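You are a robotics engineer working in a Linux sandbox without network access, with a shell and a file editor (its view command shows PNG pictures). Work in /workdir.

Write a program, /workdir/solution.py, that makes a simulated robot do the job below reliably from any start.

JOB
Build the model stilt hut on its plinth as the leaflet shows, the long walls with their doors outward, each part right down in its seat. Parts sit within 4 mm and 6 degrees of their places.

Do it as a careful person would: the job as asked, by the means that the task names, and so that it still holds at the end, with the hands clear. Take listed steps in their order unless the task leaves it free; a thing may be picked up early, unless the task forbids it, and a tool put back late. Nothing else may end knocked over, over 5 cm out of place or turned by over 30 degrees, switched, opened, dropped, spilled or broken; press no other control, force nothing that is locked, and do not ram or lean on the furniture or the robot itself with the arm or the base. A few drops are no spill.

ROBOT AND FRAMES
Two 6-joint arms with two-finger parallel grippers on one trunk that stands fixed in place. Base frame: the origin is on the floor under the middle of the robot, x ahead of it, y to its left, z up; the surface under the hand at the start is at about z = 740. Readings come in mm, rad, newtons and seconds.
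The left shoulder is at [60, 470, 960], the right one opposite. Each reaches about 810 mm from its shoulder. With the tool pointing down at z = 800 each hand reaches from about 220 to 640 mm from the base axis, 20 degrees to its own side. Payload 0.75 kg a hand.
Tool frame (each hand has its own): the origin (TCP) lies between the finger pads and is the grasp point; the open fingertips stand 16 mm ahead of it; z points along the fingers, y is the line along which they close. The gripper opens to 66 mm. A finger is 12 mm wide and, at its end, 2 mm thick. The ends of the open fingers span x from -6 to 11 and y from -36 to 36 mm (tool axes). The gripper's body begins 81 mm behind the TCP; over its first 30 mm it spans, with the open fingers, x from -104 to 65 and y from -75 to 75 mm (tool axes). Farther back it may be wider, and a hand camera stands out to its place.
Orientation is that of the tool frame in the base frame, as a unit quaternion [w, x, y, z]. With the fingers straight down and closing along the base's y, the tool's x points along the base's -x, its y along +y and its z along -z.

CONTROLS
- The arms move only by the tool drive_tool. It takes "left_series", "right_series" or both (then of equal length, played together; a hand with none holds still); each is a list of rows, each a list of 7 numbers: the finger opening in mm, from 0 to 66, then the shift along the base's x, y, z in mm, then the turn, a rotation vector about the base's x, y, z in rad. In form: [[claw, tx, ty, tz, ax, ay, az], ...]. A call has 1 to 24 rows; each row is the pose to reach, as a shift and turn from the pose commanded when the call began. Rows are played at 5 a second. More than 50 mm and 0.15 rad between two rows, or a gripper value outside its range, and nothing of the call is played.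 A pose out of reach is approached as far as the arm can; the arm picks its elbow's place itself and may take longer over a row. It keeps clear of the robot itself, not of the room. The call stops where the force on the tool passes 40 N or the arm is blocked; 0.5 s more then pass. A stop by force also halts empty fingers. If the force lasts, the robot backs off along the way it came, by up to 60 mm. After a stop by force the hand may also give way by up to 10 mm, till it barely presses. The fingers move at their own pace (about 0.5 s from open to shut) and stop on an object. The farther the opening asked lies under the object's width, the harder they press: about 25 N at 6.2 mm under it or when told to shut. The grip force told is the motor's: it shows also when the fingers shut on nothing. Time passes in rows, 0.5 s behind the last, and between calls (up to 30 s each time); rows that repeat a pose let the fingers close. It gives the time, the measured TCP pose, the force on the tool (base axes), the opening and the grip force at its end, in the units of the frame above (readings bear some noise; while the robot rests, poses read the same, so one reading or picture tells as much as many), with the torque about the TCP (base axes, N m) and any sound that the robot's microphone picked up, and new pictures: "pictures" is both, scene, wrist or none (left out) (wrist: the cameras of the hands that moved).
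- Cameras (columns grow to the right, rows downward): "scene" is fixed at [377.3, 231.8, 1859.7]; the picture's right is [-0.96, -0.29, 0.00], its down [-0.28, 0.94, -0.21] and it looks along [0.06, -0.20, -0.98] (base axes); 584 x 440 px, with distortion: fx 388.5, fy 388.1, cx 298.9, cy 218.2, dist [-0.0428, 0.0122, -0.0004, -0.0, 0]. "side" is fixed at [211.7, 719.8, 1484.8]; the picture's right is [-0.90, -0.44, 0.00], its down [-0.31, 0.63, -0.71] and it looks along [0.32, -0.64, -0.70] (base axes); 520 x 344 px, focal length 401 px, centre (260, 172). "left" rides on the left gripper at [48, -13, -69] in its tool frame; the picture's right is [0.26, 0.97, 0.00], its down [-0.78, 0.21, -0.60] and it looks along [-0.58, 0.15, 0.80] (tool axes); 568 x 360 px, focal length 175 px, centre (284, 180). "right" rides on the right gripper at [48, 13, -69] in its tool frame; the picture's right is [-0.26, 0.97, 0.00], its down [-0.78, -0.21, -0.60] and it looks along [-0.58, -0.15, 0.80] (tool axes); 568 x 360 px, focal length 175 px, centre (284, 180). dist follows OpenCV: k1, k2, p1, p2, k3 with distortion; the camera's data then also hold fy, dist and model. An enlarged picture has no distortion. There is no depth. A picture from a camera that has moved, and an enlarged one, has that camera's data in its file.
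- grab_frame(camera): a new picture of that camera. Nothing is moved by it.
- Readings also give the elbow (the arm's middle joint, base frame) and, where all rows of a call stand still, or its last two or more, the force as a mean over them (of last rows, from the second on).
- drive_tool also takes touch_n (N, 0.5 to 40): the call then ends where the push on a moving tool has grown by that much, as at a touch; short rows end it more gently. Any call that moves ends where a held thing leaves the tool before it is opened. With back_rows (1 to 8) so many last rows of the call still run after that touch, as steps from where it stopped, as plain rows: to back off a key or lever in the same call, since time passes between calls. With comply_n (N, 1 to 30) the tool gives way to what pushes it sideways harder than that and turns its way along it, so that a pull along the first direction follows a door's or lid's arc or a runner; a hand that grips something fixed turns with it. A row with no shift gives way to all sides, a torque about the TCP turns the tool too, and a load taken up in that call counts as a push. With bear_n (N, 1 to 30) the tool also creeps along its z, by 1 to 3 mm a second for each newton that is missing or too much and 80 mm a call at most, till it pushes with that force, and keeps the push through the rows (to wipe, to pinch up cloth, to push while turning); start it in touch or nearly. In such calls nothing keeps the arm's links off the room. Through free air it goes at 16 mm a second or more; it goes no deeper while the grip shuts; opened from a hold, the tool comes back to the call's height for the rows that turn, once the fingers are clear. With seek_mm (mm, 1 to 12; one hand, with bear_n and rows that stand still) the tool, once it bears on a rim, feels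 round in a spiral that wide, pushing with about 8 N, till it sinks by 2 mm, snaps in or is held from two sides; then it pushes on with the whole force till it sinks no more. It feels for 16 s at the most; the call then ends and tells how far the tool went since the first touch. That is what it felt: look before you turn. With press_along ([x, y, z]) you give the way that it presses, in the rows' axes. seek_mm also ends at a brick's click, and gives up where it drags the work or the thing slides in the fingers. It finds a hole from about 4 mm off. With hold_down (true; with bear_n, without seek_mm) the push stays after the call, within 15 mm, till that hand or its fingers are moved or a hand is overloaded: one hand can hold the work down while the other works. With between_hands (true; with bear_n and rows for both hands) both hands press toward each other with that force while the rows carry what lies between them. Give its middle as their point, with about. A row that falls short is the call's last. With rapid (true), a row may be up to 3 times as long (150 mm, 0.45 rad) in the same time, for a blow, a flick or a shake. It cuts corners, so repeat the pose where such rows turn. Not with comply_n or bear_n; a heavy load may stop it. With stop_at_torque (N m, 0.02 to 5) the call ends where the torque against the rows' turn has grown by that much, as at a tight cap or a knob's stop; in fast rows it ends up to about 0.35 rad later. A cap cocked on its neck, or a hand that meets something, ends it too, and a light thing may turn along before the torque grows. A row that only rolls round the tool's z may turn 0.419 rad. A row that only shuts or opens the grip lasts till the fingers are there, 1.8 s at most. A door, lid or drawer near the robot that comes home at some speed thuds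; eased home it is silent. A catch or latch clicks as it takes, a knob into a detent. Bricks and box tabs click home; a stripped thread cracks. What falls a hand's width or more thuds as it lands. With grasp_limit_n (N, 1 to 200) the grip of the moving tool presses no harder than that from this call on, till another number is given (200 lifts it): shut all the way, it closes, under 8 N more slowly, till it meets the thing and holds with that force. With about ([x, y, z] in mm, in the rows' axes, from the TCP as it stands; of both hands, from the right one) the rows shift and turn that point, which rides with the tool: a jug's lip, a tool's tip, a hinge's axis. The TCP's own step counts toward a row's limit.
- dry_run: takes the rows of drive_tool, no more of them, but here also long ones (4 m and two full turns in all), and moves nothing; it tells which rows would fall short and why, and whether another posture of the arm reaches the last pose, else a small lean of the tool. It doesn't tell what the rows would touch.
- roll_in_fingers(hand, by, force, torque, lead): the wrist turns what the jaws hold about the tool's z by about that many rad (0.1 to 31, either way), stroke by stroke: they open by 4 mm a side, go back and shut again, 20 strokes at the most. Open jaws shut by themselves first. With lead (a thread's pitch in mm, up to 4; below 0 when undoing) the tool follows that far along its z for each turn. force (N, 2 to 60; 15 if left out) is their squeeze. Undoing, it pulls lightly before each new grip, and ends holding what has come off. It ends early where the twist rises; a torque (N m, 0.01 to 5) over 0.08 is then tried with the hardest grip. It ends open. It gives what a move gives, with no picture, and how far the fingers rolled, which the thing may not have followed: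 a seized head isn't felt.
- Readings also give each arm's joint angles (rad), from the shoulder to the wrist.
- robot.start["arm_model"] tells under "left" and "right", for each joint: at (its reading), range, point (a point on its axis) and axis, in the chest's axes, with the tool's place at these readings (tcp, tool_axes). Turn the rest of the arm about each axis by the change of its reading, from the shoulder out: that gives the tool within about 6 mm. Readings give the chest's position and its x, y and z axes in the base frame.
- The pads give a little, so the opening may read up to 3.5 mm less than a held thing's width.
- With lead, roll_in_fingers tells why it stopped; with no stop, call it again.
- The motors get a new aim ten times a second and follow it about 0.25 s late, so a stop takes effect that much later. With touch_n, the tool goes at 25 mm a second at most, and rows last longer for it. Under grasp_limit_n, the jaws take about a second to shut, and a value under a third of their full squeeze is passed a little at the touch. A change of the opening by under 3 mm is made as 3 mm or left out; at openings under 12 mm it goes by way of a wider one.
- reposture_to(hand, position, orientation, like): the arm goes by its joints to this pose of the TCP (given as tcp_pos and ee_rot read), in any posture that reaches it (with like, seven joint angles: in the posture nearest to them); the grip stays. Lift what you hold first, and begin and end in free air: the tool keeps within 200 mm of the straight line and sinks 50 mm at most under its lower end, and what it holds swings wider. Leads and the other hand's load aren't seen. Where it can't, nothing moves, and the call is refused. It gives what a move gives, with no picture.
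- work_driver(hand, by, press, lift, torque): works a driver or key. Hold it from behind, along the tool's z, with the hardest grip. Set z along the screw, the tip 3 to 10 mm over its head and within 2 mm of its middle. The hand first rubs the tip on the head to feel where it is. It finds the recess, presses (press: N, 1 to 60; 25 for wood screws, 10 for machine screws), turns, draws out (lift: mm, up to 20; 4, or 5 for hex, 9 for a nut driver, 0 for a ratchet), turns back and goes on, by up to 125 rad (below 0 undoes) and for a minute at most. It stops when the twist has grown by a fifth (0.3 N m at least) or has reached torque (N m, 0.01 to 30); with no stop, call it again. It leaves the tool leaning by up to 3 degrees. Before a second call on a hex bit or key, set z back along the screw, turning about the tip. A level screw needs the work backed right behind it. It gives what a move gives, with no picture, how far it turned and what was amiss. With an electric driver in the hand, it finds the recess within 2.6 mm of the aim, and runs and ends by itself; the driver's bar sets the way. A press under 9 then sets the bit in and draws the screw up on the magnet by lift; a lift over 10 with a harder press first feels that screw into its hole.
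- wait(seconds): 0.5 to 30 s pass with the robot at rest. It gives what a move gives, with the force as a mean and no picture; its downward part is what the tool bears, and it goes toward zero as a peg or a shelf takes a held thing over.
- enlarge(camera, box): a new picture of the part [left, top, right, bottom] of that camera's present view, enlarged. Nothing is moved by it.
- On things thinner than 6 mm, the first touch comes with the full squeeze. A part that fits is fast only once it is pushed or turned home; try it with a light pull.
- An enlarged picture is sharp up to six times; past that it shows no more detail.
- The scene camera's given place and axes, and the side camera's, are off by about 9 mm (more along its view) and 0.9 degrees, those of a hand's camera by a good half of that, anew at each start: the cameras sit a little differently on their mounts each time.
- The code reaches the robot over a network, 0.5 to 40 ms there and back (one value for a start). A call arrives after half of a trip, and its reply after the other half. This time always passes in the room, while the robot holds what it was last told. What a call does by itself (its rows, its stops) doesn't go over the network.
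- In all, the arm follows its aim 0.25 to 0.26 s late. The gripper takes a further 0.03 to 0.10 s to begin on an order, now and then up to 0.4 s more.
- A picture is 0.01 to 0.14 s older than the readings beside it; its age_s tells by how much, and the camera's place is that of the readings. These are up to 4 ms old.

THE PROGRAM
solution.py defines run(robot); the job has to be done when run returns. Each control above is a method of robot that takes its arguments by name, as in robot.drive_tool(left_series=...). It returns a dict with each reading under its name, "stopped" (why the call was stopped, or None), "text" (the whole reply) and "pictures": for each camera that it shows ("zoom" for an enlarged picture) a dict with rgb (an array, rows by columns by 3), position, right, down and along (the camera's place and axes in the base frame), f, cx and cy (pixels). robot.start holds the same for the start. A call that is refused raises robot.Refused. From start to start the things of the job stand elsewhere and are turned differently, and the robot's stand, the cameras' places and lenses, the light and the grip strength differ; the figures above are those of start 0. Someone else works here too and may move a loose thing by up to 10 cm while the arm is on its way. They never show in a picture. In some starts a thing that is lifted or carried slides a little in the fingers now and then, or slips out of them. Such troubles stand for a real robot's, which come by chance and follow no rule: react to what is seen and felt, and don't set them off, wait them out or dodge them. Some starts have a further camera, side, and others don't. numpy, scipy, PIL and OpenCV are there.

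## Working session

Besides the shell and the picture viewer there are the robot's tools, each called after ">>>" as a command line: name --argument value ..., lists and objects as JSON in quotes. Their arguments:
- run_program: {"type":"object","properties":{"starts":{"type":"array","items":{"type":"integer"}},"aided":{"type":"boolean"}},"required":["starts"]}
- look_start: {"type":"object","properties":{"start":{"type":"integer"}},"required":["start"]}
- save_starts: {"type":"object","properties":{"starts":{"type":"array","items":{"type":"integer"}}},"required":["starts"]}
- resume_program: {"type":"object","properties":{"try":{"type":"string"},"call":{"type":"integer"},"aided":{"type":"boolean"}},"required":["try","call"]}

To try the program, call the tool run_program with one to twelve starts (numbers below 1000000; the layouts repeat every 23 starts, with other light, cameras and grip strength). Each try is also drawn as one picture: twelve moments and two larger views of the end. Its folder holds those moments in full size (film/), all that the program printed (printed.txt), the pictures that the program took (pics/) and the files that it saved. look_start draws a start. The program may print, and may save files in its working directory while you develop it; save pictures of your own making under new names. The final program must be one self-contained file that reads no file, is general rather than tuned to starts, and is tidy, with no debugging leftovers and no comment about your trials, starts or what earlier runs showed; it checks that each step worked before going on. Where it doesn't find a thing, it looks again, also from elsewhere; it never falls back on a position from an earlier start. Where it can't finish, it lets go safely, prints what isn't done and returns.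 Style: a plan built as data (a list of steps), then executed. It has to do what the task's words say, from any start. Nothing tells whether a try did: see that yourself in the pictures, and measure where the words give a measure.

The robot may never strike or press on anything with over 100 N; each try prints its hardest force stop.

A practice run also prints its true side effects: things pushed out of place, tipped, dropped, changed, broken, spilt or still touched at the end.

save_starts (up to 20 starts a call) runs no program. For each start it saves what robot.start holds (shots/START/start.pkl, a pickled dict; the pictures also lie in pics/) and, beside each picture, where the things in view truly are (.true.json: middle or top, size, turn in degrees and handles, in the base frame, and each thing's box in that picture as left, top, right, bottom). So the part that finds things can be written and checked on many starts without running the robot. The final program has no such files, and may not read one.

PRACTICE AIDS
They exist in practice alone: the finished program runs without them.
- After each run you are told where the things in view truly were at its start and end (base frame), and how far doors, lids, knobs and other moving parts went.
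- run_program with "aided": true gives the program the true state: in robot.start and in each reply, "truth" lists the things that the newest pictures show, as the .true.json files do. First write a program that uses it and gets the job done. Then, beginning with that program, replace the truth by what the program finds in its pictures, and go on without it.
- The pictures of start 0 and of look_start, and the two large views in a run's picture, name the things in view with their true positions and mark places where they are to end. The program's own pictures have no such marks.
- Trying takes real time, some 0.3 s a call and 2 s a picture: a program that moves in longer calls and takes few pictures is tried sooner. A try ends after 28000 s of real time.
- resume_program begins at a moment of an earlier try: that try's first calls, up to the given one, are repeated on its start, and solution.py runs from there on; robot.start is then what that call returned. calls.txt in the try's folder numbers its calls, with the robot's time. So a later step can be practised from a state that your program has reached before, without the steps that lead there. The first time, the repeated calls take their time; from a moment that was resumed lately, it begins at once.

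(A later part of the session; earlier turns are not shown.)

```bash
cd /workdir && cat dev/m11_build.py
```

```text
from m10_choose import *
# ---------------------------------------------------------------- the job

TOUR = [((380, 300, 960), -30, 0, 0), ((420, 120, 950), -45, 25, 80), ((470, 200, 960), 0, 30, -100),
        ((400, 60, 950), -80, 30, 0), ((450, 250, 950), -20, 20, 160)]
SEARCH = [((480, 260, 960), 0, 0, 0), ((480, 260, 960), -90, 0, 0), ((400, 330, 960), 90, 0, 0), ((330, 230, 1000), -40, 0, 180),
          ((470, 60, 1000), -60, 25, 90)]
TALLEST = TABLE_Z + 125
UNWEDGED = 7.5  # how much higher a fingertip stays over the gap between two parts, lest it sticks in it


class Builder:
    def __init__(self, robot):
        self.site = Site(robot)
        self.hands = [Hand(self.site, name) for name in ("left", "right")]
        self.planner, self.stages = Planner(self.site, self.hands), leaflet_stages()
        self.seats, self.hauled = [seat for stage in self.stages for seat in stage], np.eye(4)
        self.laid = self.vain_searches = 0

    def use(self, hand):
        for other in self.hands:
            if other is not hand:
                other.park()
        return hand

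    @property
    def loose(self):
        return [part for part in self.site.named(*KIT) if part.parent is not self.site.plinth]

    # ---- finding out where things are

    def survey(self):
        for hand in self.hands:
            hand.repost(hand.joints(hand.parking))
        self.site.things.clear()
        self.site.first_survey()
        return True

    def calibrate(self, hand):
        self.use(hand).travel(hand.aimed((400, 330, 1000), -20, 0, 0))
        sightings = 0
        for opening in (30, WIDEST):
            hand.set_opening(opening)
            self.site.sight_fingers(hand)
        for view in TOUR:
            hand.travel(hand.aimed(*view))
            sightings += self.site.sight_room(hand)
        return sightings >= 3

    def go_to_see(self, part):
        """Takes a hand to where its camera has a good and new view of a part; tells which, if any."""
        def worth(option):
            hand, tool = option
            camera = Frame(tool @ hand.camera.local)
            shown = Outline(Shot(self.site.lenses[hand.name], camera), [part], self.site.things).weight.sum()
            return shown * min(norm(camera.world[:3, 3] - hand.camera.world[:3, 3]), 70)

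        top = np.r_[part.middle[:2], max(part.corners[:, 2].max() + 30, TALLEST)]
        hand, tool = max(self.planner.pointings(top, (0, 40, 90, 150), 50, 10), key=worth, default=(None, None))
        if hand:
            self.use(hand).travel(tool, 50)
        return hand

    def examine(self):
        """Takes a close look at the doubtful parts and sets aside those that aren't clearly there."""
        for part in [part for part in self.loose if not part.sure]:
            hand = self.go_to_see(part)
            note("== examine", part.name, part.world[:3, 3])  # dev
            least = 0.62 if abs(part.world[2] - STANDING[2]).max() < 0.01 else 0.72
            if not (hand and hand.behold(part, part.middle, 5.0) and part.support > least):
                note("  refuted")  # dev
                self.site.forget(part)
                self.site.refuted.append(part)

    def take_stock(self):
        """Brings the map up to date: from above and then, for what that doesn't show, with the hands' cameras."""
        site = self.site
        self.use(None)
        tints = site.panorama("scene", site.scene)
        site.follow_plinth(tints)
        site.check(tints)
        site.suspects = [thing for thing in site.suspects if thing.parent is site.plinth]
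        for _ in range(3):
            site.complete(tints)
            refuted = len(site.refuted)
            self.examine()
            if len(site.refuted) == refuted:
                break
        for hand, view in itertools.product(self.hands, SEARCH) if self.vain_searches < 3 else ():
            if not site.whole:
                tool = hand.aimed(*view)
                self.use(hand).travel(lifted(hand, tool, max(hand.intrusion(hand.relief(), tool[None], 12, WIDEST)[0] + 30, 0)), WIDEST)
                note("== search", hand.name, view)  # dev
                if site.sight_room(hand):
                    site.complete(site.panorama(hand.name, Frame(hand.camera.world)), hand.fingers)
                    self.examine()
        site.reinstate()
        self.vain_searches = 0 if site.whole else self.vain_searches + 1

    def empty_hands(self):
        for hand in self.hands:
            hand.set_squeeze(FIRM)
            hand.relax()
            if hand.held:
                hand.feel_down(self.planner.refuge(hand))
            elif hand.opening < hand.width - 2:
                hand.set_opening(hand.width + 8)

    def regroup(self):
        self.empty_hands()
        self.take_stock()

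    def find_parts(self):
        self.take_stock()
        return True

    # ---- moving the plinth

    @property
    def origin(self):
        """Where the plinth would stand had the robot not moved it."""
        return self.site.plinth.world @ inverse(self.hauled)

    def clearances(self, rooms, but=()):
        """Carries that take loose parts out of these rooms."""
        parts = [part for part in self.loose if part.parent is None and part not in but and any(common_area(part, room) for room in rooms)]
        parts.sort(key=lambda part: min(norm(part.middle - room.middle) for room in rooms))
        return (self.planner.aside(part, rooms) for part in parts)

    def slide_plinth(self, hand, point, shift, gap=0.0):
        """Takes a point of the plinth along with a hand that is at it, or so far from it, and keeps count of how far it has gone."""
        plinth, way = self.site.plinth, unit(shift)
        origin, before, start = self.origin, plinth.world, hand.hand.world[:3, 3] + gap * way
        try:
            hand.haul(shift + gap * way)
        finally:
            plinth.local = dragged(before, point, (hand.hand.world[:3, 3] - start) * (1, 1, 0))
            self.hauled = inverse(origin) @ plinth.world
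        if gap:
            hand.move(shifted(hand.hand.world, -gap * way), learn=False)
        hand.let_go(plinth)
        self.take_stock()
        self.hauled = inverse(origin) @ plinth.world
        note("  hauled", gap_between(self.origin, plinth.world) * [1, 1, 1, 57, 57, 57])  # dev

    def drag(self, haul):
        note("== HAUL", haul.hand.name, "cost", haul.cost, "tilt", lean_of(-haul.grasp) / DEG, *haul.place, haul.part.world[:3, 3], yaw_of(haul.part.world) / DEG)  # dev
        self.use(haul.hand).close_on(haul.part, haul.grasp, haul.width, 7.0)
        self.slide_plinth(haul.hand, *haul.place)

    def shove(self, push):
        note("== PUSH", push.hand.name, "cost", push.cost, "tilt", lean_of(-push.grasp) / DEG, push.place)  # dev
        self.use(push.hand).get_beside(push.part, shifted(push.grasp, -8 * unit(push.place @ push.part.world[:3, :3])), WIDEST)
        self.slide_plinth(push.hand, np.zeros(3), push.place, 8.0)

    def draw_plinth_near(self):
        haul = self.planner.nearer(self.origin, self.in_order(self.stages))
        if np.isinf(haul.cost):
            return True
        carries = list(self.clearances(self.planner.swept(*haul.place)))
        if not carries:
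            self.drag(haul)
        elif np.isfinite(cheapest(carries).cost):
            self.make(cheapest(carries))
        else:
            raise Trouble("there is no room to draw the plinth nearer")
        return False

    def lay_ready(self):
        """Moves a part early if the hut would later be in the way of taking it or passing it on; tells whether none is left."""
        for seat, parts, things, cost in self.planner.awkward_seats(self.in_order(self.stages))[:4 * (self.laid < 5)]:
            at_once, by_plinth = (cheapest(carries) for carries in zip(*(self.planner.ready(seat, part, things) for part in parts)))
            note("== ready", seat.label, cost, at_once.cost, by_plinth.cost)  # dev
            if min(at_once.cost, by_plinth.cost + RELAY_COST) < cost - 1:
                self.laid += 1
                if at_once.cost > by_plinth.cost + RELAY_COST:
                    self.make(by_plinth)
                    at_once = self.planner.ready(seat, by_plinth.part, things)[0]
                if np.isfinite(at_once.cost):
                    self.make(at_once)
                return False
        return True

    def return_plinth(self):
        if in_place(self.origin, self.site.plinth.world, 0.94):
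            return True
        push = self.planner.homeward(self.origin)
        if np.isinf(push.cost):
            raise Trouble("the plinth can't be taken back")
        self.shove(push)
        return False

    # ---- seating parts

    def guided(self, seat, variant):
        """A seat's place, shifted and turned as the parts that guide it are seen to stand."""
        if not seat.guides:
            return self.site.plinth.world @ variant
        given = np.array([(x, y, variant[2, 3] + seat.depth) for _, (x, y) in seat.guides])
        seen = np.array([apply(guide.part.local @ inverse(guide.part.home), point) for (guide, _), point in zip(seat.guides, given)])
        turn = rot_z(math.asin(np.cross(unit(given[1] - given[0]), unit(seen[1] - seen[0]))[2]))
        return self.site.plinth.world @ pose((seen.mean(0) - turn @ given.mean(0)) * (1, 1, 0), turn) @ variant

    def canted(self, hand, seat, variant):
        """A variant of a seat, canted as far as its pegs allow if that keeps a fingertip farther off the part beside it."""
        options = variant @ np.array([pose(0 * UP, rot((way * seat.cant, 0, 0))) for way in (0, -1, 1)])
        costs, lifts = hand.room_at(hand.holding(self.site.plinth.world @ options), seat.depth + 8, seat.spare)
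        return options[np.where(np.isfinite(costs), lifts - (1, 0, 0), np.inf).argmin()]

    def insert(self, hand, seat, home):
        """Sinks the held part into its seat, as deep as the fingers have room for, and lets go once it is seen to be in."""
        part, opening, variant = hand.held, Opening(seat), self.canted(hand, seat, home)
        feet = np.array([apply(inverse(variant), (x, y, variant[2, 3])) for _, (x, y) in seat.guides] or [(0, 0, 0)])
        mouth = lambda: raised(self.guided(seat, variant), seat.depth)
        for _ in range(5):
            hand.bring(mouth())
            least = hand.headroom(self.guided(seat, variant), seat.depth + 8, seat.spare)
            lift = max(min(least + UNWEDGED, seat.spare) if least > 2 else least, seat.slide)
            hand.align(mouth, feet, 0.8)
            undisturbed = hand.agreement
            hand.set_squeeze(SOFT if seat.tippy else FIRM)
            place, stop = self.guided(seat, variant), opening.inside if seat.tippy or lift > opening.inside - 2 else lift
            felt = hand.peck(place, feet, opening)
            if felt < opening.inside + 1.5 and stop < opening.inside:
                felt = hand.sink(raised(place @ pose(opening.likeliest()), lift), feet, 1.5 * (lift == 0)) + lift
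            hand.check_hold((0.3, 0.5), (2, 4))
            seen = apply(inverse(self.guided(seat, variant)) @ part.world, feet)
            note("  rests", felt, "seen", (seen - feet).round(1).tolist(), "least", least, "lift", lift)  # dev
            too_deep = least > 2 and felt < min(least + 1, lift - 2)
            tipping = seat.tippy and (abs(seen - feet)[:, :2].max() > 1.8 or hand.agreement < undisturbed - 0.12)
            if max(felt, seen[:, 2].max()) < max(stop + 2, 0.5 * seat.depth) and not too_deep and not tipping:
                break
            hand.rise(seat.depth - felt + 10)
            hand.set_squeeze(FIRM)
        else:
            raise Trouble(f"the {seat.label} doesn't go in")
        if seat.tippy:
            hand.sink(raised(place @ pose(opening.likeliest()), lift), feet, 0.0, seat.push)
        hand.release()
        self.occupy(seat, part, home)
        self.settle(hand, seat)

    def burdens(self, seat):
        """The filled seats whose parts are guided by this one's or lie over it."""
        return [other for other in self.seats if other.part and (
            seat in dict(other.guides) or other.place[2, 3] > seat.place[2, 3] and common_area(seat.part, other.part) > 400)]

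    def unseat(self, seat):
        """Takes the part of a seat, and those on it, for loose ones again."""
        while self.burdens(seat):
            self.unseat(self.burdens(seat)[0])
        seat.part.attach(None)
        seat.part.sure, seat.part = False, None

    def judge(self, hand, seat):
        """Looks at a seated part: how far it is off sideways and how far it stands proud, as shares of what may be."""
        part = seat.part
        part.local = part.home
        support = part.support = hand.look(part.middle, part, spread(0.7, 0.7, 1, 1), spread(1, 1.5, 6, 4), spread(5, 8, 8, 10))
        off = abs(twist_between(part.home, part.local)) / (2.2, 2.2, 1.8, 3 * DEG, 3 * DEG, 3 * DEG)
        off[5] *= part.name != "stilt"
        note("  seated", support, twist_between(part.home, part.local) * [1, 1, 1, 57, 57, 57])  # dev
        return (off[[0, 1, 5]].max(), off[2:5].max()) if support > (0.66 if seat.tippy else 0.45) else (np.inf, np.inf)

    def trace(self, hand, seat):
        """Finds out which way a part leans that has toppled at its seat."""
        part = seat.part
        best = part.support, part.local
        for axis, angle in itertools.product(np.eye(3)[:2], (-45, 45, -22, 22)):
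            if best[0] < 0.8:
                part.local = raised(part.home, min(seat.depth, 6)) @ pose((0, 0, 0), rot(angle * DEG * axis))
                support = hand.look(part.middle, part, spread(3, 5, 3, 8))
                note("  trace", axis, angle, support, twist_between(part.home, part.local) * [1, 1, 1, 57, 57, 57])  # dev
                best = max(best, (support, part.local), key=lambda item: item[0])
        part.local, part.tumbled = best[1], lean_of(best[1]) > 10 * DEG

    def right(self, seat):
        """Pushes a part upright that leans at its seat; tells with which hand, if any."""
        part, home = seat.part, seat.part.home
        stroke = self.planner.righting(part) if part.tumbled and seat.tippy else NO_CARRY
        if stroke.hand:
            note("== RIGHT", stroke.hand.name, "cost", stroke.cost, stroke.place, stroke.grasp[:3, 3])  # dev
            seat.part = None
            part.attach(None)
            self.use(stroke.hand).get_beside(part, stroke.grasp, stroke.width)
            stroke.hand.sweep(stroke.place)
            self.occupy(seat, part, home)
        return stroke.hand

    def occupy(self, seat, part, variant):
        part.parent, part.local, part.home, part.tumbled, seat.part = self.site.plinth, variant, variant, False, part

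    def settle(self, hand, seat, tries=2):
        """Makes sure, from a second side if in doubt, that a part is right down in its seat; gets it home or takes it for loose."""
        part = seat.part
        for leniency, second in ((1.0, False), (1.2, True), (1.4, False), (1.6, True)):
            if second:
                hand = self.go_to_see(part) or hand
            sideways, proud = self.judge(hand, seat)
            if max(sideways, proud) < leniency and (part.support > 0.6 or leniency > 1):
                return
            if leniency == 1.2 and sideways < 1.6 and not seat.tippy:
                top = apply(part.world, (0, 0, seat.top))
                for hand, tool in self.planner.pointings(top + 5 * UP, (0,), 0, 20)[:1]:
                    self.use(hand).press(part, inverse(part.world) @ raised(tool, -5))
        if part.vote > -0.3:
            self.trace(hand, seat)
            if tries and (hand := self.right(seat)):
                return self.settle(hand, seat, tries - 1)
        self.unseat(seat)
        raise Trouble(f"the {seat.label} isn't right in its seat")

    def follow_up(self):
        """Sees to the things that a look has found amiss."""
        site = self.site
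        if any(thing.parent is not site.plinth for thing in site.suspects if thing in site.things):
            note("== suspects", [thing.name for thing in site.suspects])  # dev
            self.take_stock()
        for seat in self.seats[::-1]:
            if seat.part in site.suspects:
                note("== suspect", seat.label)  # dev
                self.verify(seat)
        site.suspects.clear()

    def verify(self, seat):
        """Goes to look at a seated part; one that lies under others only has to be there."""
        hand = self.go_to_see(seat.part)
        if hand and not self.burdens(seat):
            self.settle(hand, seat)
        elif hand and np.isinf(self.judge(hand, seat)[0]) and seat.part.vote < -0.3:
            self.unseat(seat)
            raise Trouble(f"the {seat.label} has left its seat")

    def in_order(self, stages):
        """The empty seats of these steps of the leaflet, the farther ones of each first."""
        return [seat for stage in stages for seat in sorted(stage, key=lambda seat: -(self.site.plinth.world @ seat.place)[0, 3]) if not seat.part]

    def due(self):
        """The empty seats of the leaflet's first unfinished step, the parts for them, and the parts that lie on other things."""
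        seats = next(seats for stage in self.stages if (seats := self.in_order([stage])))
        litter = [part for part in self.loose if part.parent is None and part.corners[:, 2].min() > TABLE_Z + 8
                  or common_area(part, self.site.plinth) > 150]
        return seats, [part for part in self.loose if part.name in {seat.kind for seat in seats}], sorted(litter, key=lambda part: -part.middle[2])

    def rake(self):
        """Strokes a part that is due, but can't be carried off, to where there is more room; tells whether there was one."""
        _, wanted, litter = self.due()
        stroke = cheapest(self.planner.stroke(part) for part in litter + wanted if part.parent is None and not self.planner.aside(part).hand)
        if stroke.hand:
            note("== RAKE", stroke.part.name, stroke.hand.name, "cost", stroke.cost, stroke.place)  # dev
            self.use(stroke.hand).get_beside(stroke.part, stroke.grasp, stroke.width)
            stroke.hand.sweep(stroke.place)
            self.site.forget(stroke.part)
            self.take_stock()
        return stroke.hand is not None

    def next_carry(self):
        """The carry that best furthers the leaflet's first unfinished step; what lies on other things goes first."""
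        planner, loose, (seats, wanted, litter) = self.planner, self.loose, self.due()
        fitting = lambda seat, parts: [part for part in parts if part.name == seat.kind]
        hemmed = [part for part in wanted if not planner.takes(part, STANDING, self.hands[0].relief(part), False)]
        around = lambda parts: [Body("room", CLEARING, upright(*part.middle[:2], TABLE_Z)) for part in parts]
        options = itertools.chain(
            (planner.toward(seat, litter) for seat in seats if len(litter) == 1 and fitting(seat, litter)),
            (planner.aside(part) for part in litter),
            (planner.toward(seat, fitting(seat, loose)) for seat in seats),
            self.clearances(around(hemmed), wanted), self.clearances([HANDOVER] + around(wanted), wanted))
        return next((carry for carry in options if np.isfinite(carry.cost)), NO_CARRY)

    def make(self, carry):
        hand = self.use(carry.hand)
        note("==", carry.seat.label if carry.seat else "RELAY " + carry.part.name, hand.name, "cost", carry.cost, "tilt", lean_of(-carry.grasp) / DEG, "at", carry.grasp[:3, 3], "" if np.allclose(carry.grasp, carry.entry) else "LEANED", "" if lean_of(carry.part.world) < 0.1 else "FROM %d TO %d" % (lean_of(carry.part.world) / DEG, lean_of(carry.place) / DEG), "t", max(h.reply["t"] for h in self.hands))  # dev
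        hand.pick(carry.part, carry.grasp, carry.entry, carry.width)
        if carry.seat:
            self.insert(hand, carry.seat, carry.place)
        else:
            hand.put_down(carry.place, carry.tilt)

    def build(self, count):
        """Makes one carry toward having so many parts in their seats; tells whether they are."""
        seated = lambda: sum(seat.part is not None for seat in self.seats) >= count
        self.follow_up()
        if not seated():
            carry = self.next_carry()
            if carry.hand:
                self.make(carry)
            elif not self.rake() and self.draw_plinth_near():
                for part in self.due()[1]:
                    part.sure = False
                raise Trouble(f"no part can be brought to the place of the {self.in_order(self.stages)[0].label}")
        self.follow_up()
        return seated()

    def inspect(self):
        """Looks once more at all that lies on top; tells whether the hut is whole."""
        if not self.build(len(self.seats)):
            return False
        for seat in self.seats:
            if not self.burdens(seat):
                note("== inspect", seat.label)  # dev
                self.verify(seat)
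        self.follow_up()
        return True

    def finish(self):
        self.empty_hands()
        self.use(None)
        return True


Step = collections.namedtuple("Step", "title act arguments optional", defaults=[(), False])


def make_plan(builder):
    """The steps of the job; each one's act tells whether it is done, and is repeated till it is."""
    plan = [Step("look over the table", builder.survey)]
    plan += [Step(f"find out where the {hand.name} hand truly is", builder.calibrate, (hand,)) for hand in builder.hands]
    plan += [Step("find all the parts", builder.find_parts),
             Step("draw the plinth within reach", builder.draw_plinth_near, optional=True),
             Step("lay awkward parts ready", builder.lay_ready, optional=True)]
    plan += [Step(f"seat part {i + 1} ({seat.kind})", builder.build, (i + 1,)) for i, seat in enumerate(builder.seats)]
    return plan + [Step("put the plinth back", builder.return_plinth), Step("inspect the hut", builder.inspect),
                   Step("take the hands clear", builder.finish)]


def carry_out(builder, step):
    """Repeats a step till it is done, regrouping after any trouble; tells whether the job can go on."""
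    troubles, shaken = 0, False
    for _ in range(30):
        try:
            if shaken:
                builder.regroup()
            shaken, builder.planner.whim = False, 0.3 * troubles
            if (step.optional and troubles > 4) or step.act(*step.arguments):
                return True
        except (Trouble, builder.site.robot.Refused) as trouble:
            print(f"{step.title}: {trouble}")
            note("TROUBLE", trouble)  # dev
            troubles, shaken = troubles + 1, bool(builder.site.named("plinth"))
            if troubles > 8:
                break
    return False


def run(robot):
    builder = Builder(robot)
    plan = make_plan(builder)
    for i, step in enumerate(plan):
        if not carry_out(builder, step):
            carry_out(builder, plan[-1])
            print("Not done:", "; ".join(left.title for left in plan[i:-1] or plan[-1:]))
            return
    print("The hut is built.")
```

```bash
cd /workdir && cat dev/m9_hand.py
```

```text
from m8_plan import *
# ---------------------------------------------------------------- what one hand can do

FIRM, SOFT = 200, 1
DROOP = 16.0


def eased(first, last, rows):
    """So many steps between two sets of joint angles, shorter ones at both ends."""
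    steps = np.minimum(np.minimum(np.arange(1, rows + 3), np.arange(rows + 2, 0, -1)), 3)
    return list(first + np.outer(np.cumsum(steps) / steps.sum(), last - first))


def overlap(part, tool):
    """How far the fingertips reach down past the top of a part."""
    return part.corners[:, 2].max() - placed_fingers(tool[None], [20])[0, :, 2].min()


class Opening:
    """Where a seat's opening may truly be, sideways of where it is seen, given the tries that have missed it."""

    GUESSES = np.array([(x, y, 0) for x in range(-9, 10) for y in range(-9, 10)]) / 3

    def __init__(self, seat):
        self.gates, self.push, self.inside = seat.gates, seat.push, seat.gates[-1][0] - 3.2
        self.odds = (1 + np.square(self.GUESSES).sum(1) / 4) ** -3

    def passes(self, offsets, play):
        return 1 / (1 + np.square((self.GUESSES - offsets[..., None, :])[..., :2] / play).sum(-1) ** 2)

    def likeliest(self):
        return self.GUESSES[(math.prod(self.passes(self.GUESSES, play) for _, play in self.gates) @ self.odds).argmax()]

    def missed(self, offset, height):
        """Takes in that a try at an offset has ended at a height; tells whether one of the gates accounts for that."""
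        if height > self.gates[0][0] + 3:
            return False
        for level, play in self.gates:
            through = height < level - 2.2 and level > self.gates[-1][0]
            self.odds *= 0.1 + (self.passes(offset, play) if through else 1 - self.passes(offset, play))
            if not through:
                return True


class Hand(Arm):
    def __init__(self, site, name):
        super().__init__(site.robot, name)
        self.site, self.held, self.squeeze, self.agreement = site, None, FIRM, 1.0
        self.parking = self.aimed((80, 250, 1080), -85, 0, 0)

    def aimed(self, position, heading, tilt, roll):
        """A tool pose given for the left hand, in degrees, mirrored for the right one."""
        s = self.side
        return pose(np.multiply(position, (1, s, 1)), rot_z(s * heading * DEG) @ rot_y(math.pi - tilt * DEG) @ rot_z(s * roll * DEG))

    def relief(self, *without):
        return Relief([thing for thing in self.site.things if thing is not self.held and thing not in without] + [PLATFORM])

    def intrusion(self, relief, tools, margin, opening=0.0, droop=1.0):
        """By how much the hand and what it holds, which may slide down by so much, would have to rise to be clear at each pose."""
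        need = hand_lift(relief, self, tools, np.full(len(tools), max(self.width, opening)), margin)
        if self.held:
            need = np.maximum(need, relief.lift(placed(tools @ self.held.local, self.held.shape.start), margin, droop))
        return need

    # ---- moving

    def send(self, commands, **options):
        stopped = super().send(commands, **options)
        if self.held and self.width < 3:
            part, self.held = self.held, None
            self.site.forget(part)
            raise Trouble(f"the {part.name} has slipped out of the fingers")
        return stopped

    def crossing(self, first, last):
        tools = [self.kinematics.forward(q) for q in np.linspace(first, last, 9)]
        gaps = np.array([gap_between(a, b) for a, b in zip(tools, tools[1:])])
        pace = max(np.linalg.norm(gaps[:, :3], axis=1).max() / 42, np.linalg.norm(gaps[:, 3:], axis=1).max() / 0.125)
        return eased(first, last, math.ceil(8 * pace))

    def route(self, goal, opening):
        """Joint angles that lead up, and those that lead across and down to a pose, no higher than it takes to clear everything."""
        relief, ends = self.relief(), (self.hand.world, goal)
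        for level in np.arange(min(end[2, 3] for end in ends), 1150, 12):
            rises = [np.linspace(0, h, math.ceil(h / 14) + 1) for h in (max(level - end[2, 3], 0) for end in ends)]
            up, down = (np.array([lifted(self, end, h) for h in rise]) for end, rise in zip(ends, rises))
            first, last = (np.clip(self.joints(leg), LOWEST, HIGHEST) for leg in (up, down))
            across = self.crossing(first[-1], last[-1])
            tools = np.array([self.truth.tool(q) for q in np.linspace(first[-1], last[-1], 2 * len(across))])
            drawn_in = [tool for tool in down if norm(tool[:2, 3] - goal[:2, 3]) > 2]
            if (self.intrusion(relief, tools, 12, opening, DROOP).max() < -8
                    and (not drawn_in or self.intrusion(relief, np.array(drawn_in), 2, opening).max() < 0)):
                return [*first[1:], *first[1:][-1:]], [*across, *last[1:][-1:], *last[-2::-1]]
        raise Trouble("there is no free way for the hand")

    def travel(self, goal, opening=None):
        """Goes to a pose over all that stands in between; the fingers take a new opening once they are up."""
        opening = self.opening if opening is None else float(np.clip(opening, 0, WIDEST))
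        (up, onward), self.bias = self.route(goal, opening), np.eye(4)
        if up and opening != self.opening:
            self.unhindered(self.follow(up))
            up = []
        self.opening = opening
        self.unhindered(self.follow(up + onward, hold=1))
        if self.astray:
            self.repost(self.commanded)

    def unhindered(self, stopped):
        if stopped:
            raise Trouble(f"the {self.name} hand was stopped on its way")

    def move(self, goal, pace=5.0, learn=True):
        """Moves the tool along a straight line, by so many mm a row."""
        start = self.hand.world
        gap = gap_between(start, goal)
        count = math.ceil(max(norm(gap[:3]) / pace, norm(gap[3:]) / 0.05, 0.1))
        self.unhindered(self.follow([self.joints(blend(start, goal, (i + 1) / count)) for i in range(count)], learn))

    def rise(self, height):
        self.move(lifted(self, self.hand.world, height), learn=False)

    def care(self, points):
        """How much each shift and turn of the tool matters when these points of it have to meet their places."""
        return 1 / np.array([0.4, 0.4, 1.2, 0.7 * DEG, 0.7 * DEG, min(0.8 * DEG, 0.8 / (norm(points[0] - points[-1]) + 1))])

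    def miss(self, goal, points):
        return np.linalg.norm((apply(goal, points) - apply(self.hand.world, points))[:, :2], axis=1).max()

    def hover(self, goal, points, within, tries=4):
        """Creeps down to a pose till some points of the tool lie near enough to their places sideways."""
        while tries > 0:
            above = self.hand.world[2, 3] - goal[2, 3]
            if self.miss(goal, points) < within and -1.5 < above < 1.5:
                return
            self.unhindered(self.creep(raised(goal, max(0.45 * above * (above > 5), above - 14)), points.mean(0), self.care(points)))
            tries -= above < 5 or self.hand.world[2, 3] - goal[2, 3] > max(0.85 * above, above - 6)
            note("  hover", self.miss(goal, points), self.hand.world[2, 3] - goal[2, 3])  # dev

    def lower(self, goal, points, past=0.0, push=6.5):
        """Goes down in short steps to a pose or so far past it; tells how far above it the hand has come to rest."""
        above = aim = self.hand.world[2, 3] - goal[2, 3]
        for _ in range(30):
            if above < 0.7 - past or above - aim >= push or aim <= -past - 3.5:
                break
            before, aim = above, max(min(aim, above) - 3.0, min(-past, aim - 1.5))
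            stopped = self.creep(raised(goal, aim), points.mean(0), self.care(points) * (1, 1, 2, 1, 1, 1), learn=False)
            above = self.hand.world[2, 3] - goal[2, 3]
            note("  lower", aim, apply(self.hand.world, points.mean(0)) - apply(goal, points.mean(0)), gap_between(goal, self.hand.world)[3:] / DEG, np.array(self.reply[self.name + "_contact_force"]), stopped)  # dev
            if stopped:
                break
            if above > before + 1:
                aim = above
        return above

    def haul(self, shift):
        """Drags what the fingers hold across the table, leading the soft joints by the pull that it takes."""
        start, way, pull = self.hand.world, unit(shift), 3 * unit(shift)
        for _ in range(int(norm(shift) / 2) + 20):
            done = (self.hand.world[:3, 3] - start[:3, 3]) @ way
            if done > norm(shift) - 1.5 or norm(pull) > 22 or self.width < 3:
                break
            goal = shifted(start, min(done + 4, norm(shift)) * way)
            q = self.joints(goal)
            lead = self.slack.leads(q, np.sign(self.joints(shifted(goal, way)) - q), 0.0)
            self.unhindered(self.send([q + lead + pull @ self.kinematics.jacobian(q)[:3] / STIFFNESS] * 2))
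            pull += np.clip(0.25 * (goal[:3, 3] - self.hand.world[:3, 3]), -1, 1)
            note("  haul", done, pull, gap_between(goal, self.hand.world) * [1, 1, 1, 57, 57, 57], self.width, np.array(self.reply[self.name + "_contact_force"]))  # dev
        self.relax()

    def sweep(self, shift):
        """Pushes a light thing along with the fingertips and leaves it."""
        for step in (shift, -8 * unit(shift)):
            self.move(shifted(self.hand.world, step), learn=False)
        self.rise(60)

    def relax(self):
        """Stops pushing on what the hand touches."""
        self.send([self.q + self.slack.leads(self.q, np.zeros(6), self.commanded - self.q)])

    def set_opening(self, opening):
        self.opening = float(np.clip(opening, 0, WIDEST))
        self.send([self.commanded] * 2)

    def set_squeeze(self, newtons):
        if newtons != self.squeeze:
            self.squeeze = newtons
            self.send([self.commanded] * 4, grasp_limit_n=newtons)

    def park(self):
        if norm(self.hand.world[:3, 3] - self.parking[:3, 3]) > 60:
            self.travel(self.parking)

    # ---- looking

    def look(self, point, sought, *doubts):
        """Corrects the poses of the hand, of the things near a point and, within the first doubt that will do, of the sought one.

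        Tells how well the sought one's edges agree, and notes other things whose edges don't."""
        site = self.site
        shots = [site.hand_shot(self), site.hand_shot(self, point, 2.2)]
        known = [thing for thing in site.things if thing.name != "leaflet" and thing is not sought
                 and norm(thing.middle - point) < 170 + thing.shape.radius]
        others, given = site.things + self.fingers + [site.table], {thing: thing.local for thing in known + [sought]}
        free = {self.hand: spread(1.2, 0.3)}
        for thing in known:
            if thing.parent is None:
                free[thing] = planar(thing, 1.0, 0.3) if thing is site.plinth else planar(thing, 2.0, 2.0)
            elif thing is not self.held:
                thing.local, free[thing] = thing.home, spread(0.5, 0.5, 0.3, 0.6)
        if known:
            Fit([(shots[0], known)], free, others).settle((6,))
        best = (-1.0,)
        for doubt in doubts:
            sought.local = given[sought]
            alone = Fit([(shot, [sought]) for shot in shots], {sought: doubt}, others, 3.0)
            support = alone.search((4.0, 2.0), 400, 200).settle((5, 3)).support(sought)[0]
            note("  alone", support, twist_between(given[sought], sought.local) * [1, 1, 1, 57, 57, 57])  # dev
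            if support > best[0] + 0.06:
                best = support, sought.local, doubt
            if support > 0.9:
                break
        sought.local = given[sought]
        fit = Fit([(shot, known + [sought]) for shot in shots], {**free, sought: best[2]}, others)
        sought.local = best[1]
        support = fit.settle((4, 3)).support(sought)[0]
        sought.vote = hue_vote(shots[1], sought, others)
        note("  votes", sought.name, support, sought.vote, sought.votes)  # dev
        support *= sought.vote > -0.65 or support > 0.9
        show("look", fit)  # dev
        note("  each", [(t.name, t.parent is site.plinth, round(float(s), 2), int(n)) for t in known for s, n in [fit.support(t)] if n > 10 and s < 0.65])  # dev
        amiss = [thing for thing in known for share, count in [fit.support(thing)] if count > 40 and share < 0.35]
        plain = [thing for thing in known for share, count in [fit.support(thing)] if count > 150 and share > 0.85]
        site.suspects = [thing for thing in site.suspects if thing not in amiss + plain] + amiss
        for thing in amiss + [sought] * int(support < 0.45):
            thing.local = given[thing]
        seen, sought.doubt, self.agreement = self.hand.local, fit.covariance(sought), fit.support(*known)[0]
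        if fit.support(*known, sought)[0] > 0.55:
            self.truth.learn(self.q, self.camera.world, fit.covariance(self.hand) + spread(0.7, 0.15))
            self.bias = inverse(self.truth.tool(self.q)) @ seen
        self.update()
        note("  look", sought.name, np.array(fit.support(sought)), "vote", sought.vote, "all", np.array(fit.support(*known)), "bias", twist_between(np.eye(4), self.bias) * [1, 1, 1, 57, 57, 57], "sd", np.sqrt(np.diag(fit.covariance(sought))) * [1, 1, 1, 57, 57, 57])  # dev
        return support

    def behold(self, part, point, doubt):
        """Looks at a part that rests somewhere and may be so far off its pose, or askew; tells whether it is there."""
        doubts = spread(0.7, 0.7), spread(0.7, 0.7, 0.3, doubt)
        if part.parent is None:
            near, far = planar(part, 1.5, 1.5), (doubt, 1.2 * doubt)
            doubts = near, planar(part, *far), near + lengthwise(part, 20), planar(part, *far, 0.7 * doubt, 1.3 * doubt)
        part.support = self.look(point, part, *doubts)
        if part.name == "deck" and part.support > 0.55:
            if wrong_way_up(self.site.hand_shot(self, part.middle, 2.2), part, self.site.things + self.fingers):
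                part.local = part.local @ pose((0, 0, DECK_TOP), rot_y(math.pi))
                note("  OVERTURNED")  # dev
        part.home, part.sure = part.local, part.support > 0.55
        return part.sure

    def plain_view(self, tool):
        """A pose with a free way to this one in which the held part stands out well against what lies behind it."""
        part, site = self.held, self.site
        tools = np.array([lifted(self, shifted(tool, (x, y, 0)), z) for z in (0, 25) for x in (0, -24, 24) for y in (0, -24, 24)])
        relief, fair = self.relief(), np.isfinite(strain(self, tools))
        for share, margin in ((0, 7), (0.25, 6), (0.5, 4), (0.75, 2)):
            fair &= self.intrusion(relief, tools + share * (raised(tool, -4) - tools), margin) < 0
        shot = Shot(site.lenses[self.name], self.camera)
        outline = Outline(shot, [part], self.fingers)
        pixels = np.vstack([outline.pixel + step * outline.across for step in (-7, -3, 3, 7)])
        best = np.inf, tools[0]
        for option in tools[fair] if len(pixels) else ():
            shot.frame = Frame(option @ self.camera.local)
            behind = Hits(shot, [thing for thing in site.things if thing is not part], pixels).material
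            alike = (behind != UNKNOWN) & (abs(PALETTE[behind] - PALETTE[part.shape.solids[0].material]).max(1) < 40)
            best = min(best, (alike.mean() + 0.0005 * norm(option[:3, 3] - tool[:3, 3]), option), key=lambda item: item[0])
        note("  view", best[1][:3, 3] - tool[:3, 3], fair.sum())  # dev
        return best[1]

    # ---- taking and putting

    def free_opening(self, relief, tool, width, most):
        """The widest opening up to so much over a width at which the fingers keep clear at a pose."""
        for extra in np.arange(most, 5, -2.0):
            opening = min(width + extra, WIDEST)
            if relief.lift(placed_fingers(tool[None], [opening]), 3, 0.0)[0] < 0:
                return opening
        return min(width + 5, WIDEST)

    def close_on(self, thing, entry, width, over):
        """Comes down from so far above a tool pose, given in a thing's frame, and shuts the fingers on so much of a width."""
        relief, pads = self.relief(thing), PAD_MIDDLE[None]
        opening = self.free_opening(relief, thing.world @ entry, width, 21)
        self.travel(lifted(self, thing.world @ entry, over + 22), opening)
        for doubt, height in ((5.0, over + 6), (1.5, min(over, 7))):
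            if not self.behold(thing, apply(thing.world @ entry, PAD_MIDDLE), doubt):
                raise Trouble(f"the {thing.name} isn't where it was")
            if np.isinf(rate_tools(self, self.relief(thing), (thing.world @ entry)[None], np.array([width + 7]), 20, 2.5, 0.4)[0][0]):
                raise Trouble(f"there is no room to take the {thing.name} this way")
            self.hover(raised(thing.world @ entry, height), pads, 1.5)
        if self.lower(thing.world @ entry, pads) > 3:
            raise Trouble(f"the fingers don't get down to the {thing.name}")
        self.set_opening(0)
        note("  gripped", self.width, width, twist_between(thing.world @ entry, self.hand.world))  # dev
        if not -4.5 < self.width - width < 2.5:
            self.set_opening(opening)
            raise Trouble(f"the fingers don't hold the {thing.name}")

    def get_beside(self, thing, tool, opening):
        """Brings the fingers down beside a thing, to a tool pose given in its frame."""
        self.travel(lifted(self, thing.world @ tool, 45), opening)
        if not self.behold(thing, apply(thing.world @ tool, TIP), 5.0):
            raise Trouble(f"the {thing.name} isn't where it was")
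        self.hover(raised(thing.world @ tool, 18), TIP[None], 1.5)
        if self.lower(thing.world @ tool, TIP[None]) > 3:
            raise Trouble(f"the fingers don't get down beside the {thing.name}")

    def pick(self, part, grasp, entry, width):
        self.close_on(part, entry, width, overlap(part, part.world @ entry))
        off = twist_between(part.world @ entry, self.hand.world) * (1, 0, 1, 0, 1, 0)
        self.held, part.parent, part.local = part, self.hand, inverse(grasp @ nudge(off))
        part.doubt = self.play(0.7, 1.5, 0.3, 0.6) * (1 if np.allclose(grasp, entry) else 6)
        part.was = part.local  # dev
        self.rise(20)

    def play(self, shift, turn, across=0.1, askew=0.2):
        """The covariance of the held part's pose if it slides and turns so much between the pads."""
        sizes = [shift, across, shift, askew * DEG, turn * DEG, askew * DEG]
        spin = spread(0.0, turn * (self.held.name == "flag"), 0.0, 0.0)
        return carried(np.diag(np.square(sizes)), inverse(self.held.local) @ pose(PAD_MIDDLE)) + spin

    def holding(self, place):
        """The tool pose that puts the held part at a place."""
        return place @ inverse(self.held.local)

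    def see_hold(self, *plays):
        """Finds how the part sits in the fingers now, having moved there by any of so many mm and degrees; tells whether it could."""
        part = self.held
        doubts = [part.doubt + self.play(*play) for play in plays]
        seen = self.look(apply(part.world, part.shape.middle * (1, 1, 0.3)), part, *doubts) > 0.45
        note("  in hand", twist_between(part.was, part.local) * [1, 1, 1, 57, 57, 57])  # dev
        return seen

    def check_hold(self, *plays):
        if not self.see_hold(*plays):
            raise Trouble(f"the {self.held.name} doesn't sit in the fingers as it should")
        if self.site.plinth in self.site.suspects:
            raise Trouble("the plinth isn't where it was")

    def bring(self, place):
        """Carries the held part to over a place and looks how it sits in the fingers."""
        self.travel(self.plain_view(lifted(self, self.holding(place), 16)))
        self.check_hold((0.1, 0.2), (4, 10), (12, 3))

    def room_at(self, tools, rise, spare):
        """Costs of tool poses for letting the held part go, and how far above each the hand has to stay."""
        return rate_tools(self, self.relief(), tools, np.full(len(tools), self.width + 5), rise, spare, 0.4)

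    def headroom(self, place, rise, spare):
        """How far over a place the held part has to be let go, for lack of room for the hand, if that is no more than can be spared."""
        (cost,), (least,) = self.room_at(self.holding(place)[None], rise, spare)
        if np.isinf(cost):
            raise Trouble(f"there is no room to set the {self.held.name} down as it is held")
        return least

    def align(self, aim, feet, within):
        """Brings these points of the held part just over their places, in the pose that aim tells as the pictures show it."""
        self.move(lifted(self, self.holding(aim()), 12))
        self.hover(self.holding(raised(aim(), 6)), apply(self.held.local, feet), 2 * within, 2)
        self.check_hold((0.05, 0.1, 0.03, 0.05), (3, 6))
        self.hover(self.holding(raised(aim(), 2.2)), apply(self.held.local, feet), within)

    def sink(self, place, feet, past=0.0, push=6.5):
        """Lowers the held part to a place; tells how far above it it has come to rest."""
        return self.lower(self.holding(place), apply(self.held.local, feet), past, push)

    def peck(self, place, feet, opening):
        """Tries the held part on a seat, each time where its opening most likely is; tells how far above the place it ends."""
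        part, inside = self.held, opening.inside
        for attempt in range(6):
            aim = place @ pose(opening.likeliest())
            if attempt:
                self.rise(2.5)
                self.hover(self.holding(raised(aim, max(height + 2.2, inside + 5))), apply(part.local, feet), 0.6, 3)
            height = self.sink(raised(aim, inside), feet, 0.0, opening.push) + inside
            offset = (apply(inverse(place) @ part.world, feet) - feet).mean(0)
            note("  peck", opening.likeliest()[:2], offset, height)  # dev
            if height < inside + 1.5 or not opening.missed(offset, height):
                break
        return height

    def release(self):
        part = self.held
        self.relax()
        self.held = None
        part.attach(None)
        self.let_go(part)

    def let_go(self, part):
        self.set_opening(self.free_opening(self.relief(part), self.hand.world, self.width + 0.5, 17))
        self.set_squeeze(FIRM)
        if part.name == "flag" and not clear_of_itself("flag", part.world, (inverse(part.world) @ self.hand.world)[None], [self.width])[0]:
            self.move(self.hand.world @ DRAWN_BACK, learn=False)
        self.rise(overlap(part, self.hand.world) + 8)

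    def put_down(self, place, tilt):
        """Sets the held part down at a place, where it is to sink back from a tilt."""
        part, middle = self.held, self.held.shape.middle[None]
        self.bring(place)
        self.headroom(place, 20, 2.5)
        self.align(lambda: place, middle, 2.5)
        above = self.sink(place, middle, 1.5)
        note("  rests", above)  # dev
        self.release()
        part.local, part.tumbled = place @ inverse(tilt), False
        if not self.behold(part, part.middle, 3.0 + 4 * lean_of(tilt)):
            raise Trouble(f"the {part.name} hasn't stayed where it was put")

    def feel_down(self, place):
        """Puts the held part down by touch, where it may not be seen well."""
        part = self.held
        self.travel(lifted(self, self.holding(place), 45))
        self.see_hold((0.5, 1), (4, 10), (10, 25, 1, 3))
        self.move(lifted(self, self.holding(place), 25))
        self.sink(place, part.shape.middle[None], 10.0)
        self.release()
        part.local, part.sure = place, False

    def press(self, part, touch):
        """Pushes a part down to its home with the shut fingertips; touch is their pose in its frame."""
        self.travel(lifted(self, part.world @ touch, 25), 0.0)
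        self.look(apply(part.world @ touch, TIP), part, spread(0.7, 0.7, 1, 1))
        self.hover(raised(part.world @ touch, 3), TIP[None], 1.2)
        rise = apply(part.local @ touch, TIP)[2] - apply(part.home @ touch, TIP)[2]
        above = self.lower(raised(part.world @ touch, -rise), TIP[None], 1.0, 5.5)
        note("  pressed", rise, above)  # dev
        self.rise(20)
        self.set_opening(30)
```

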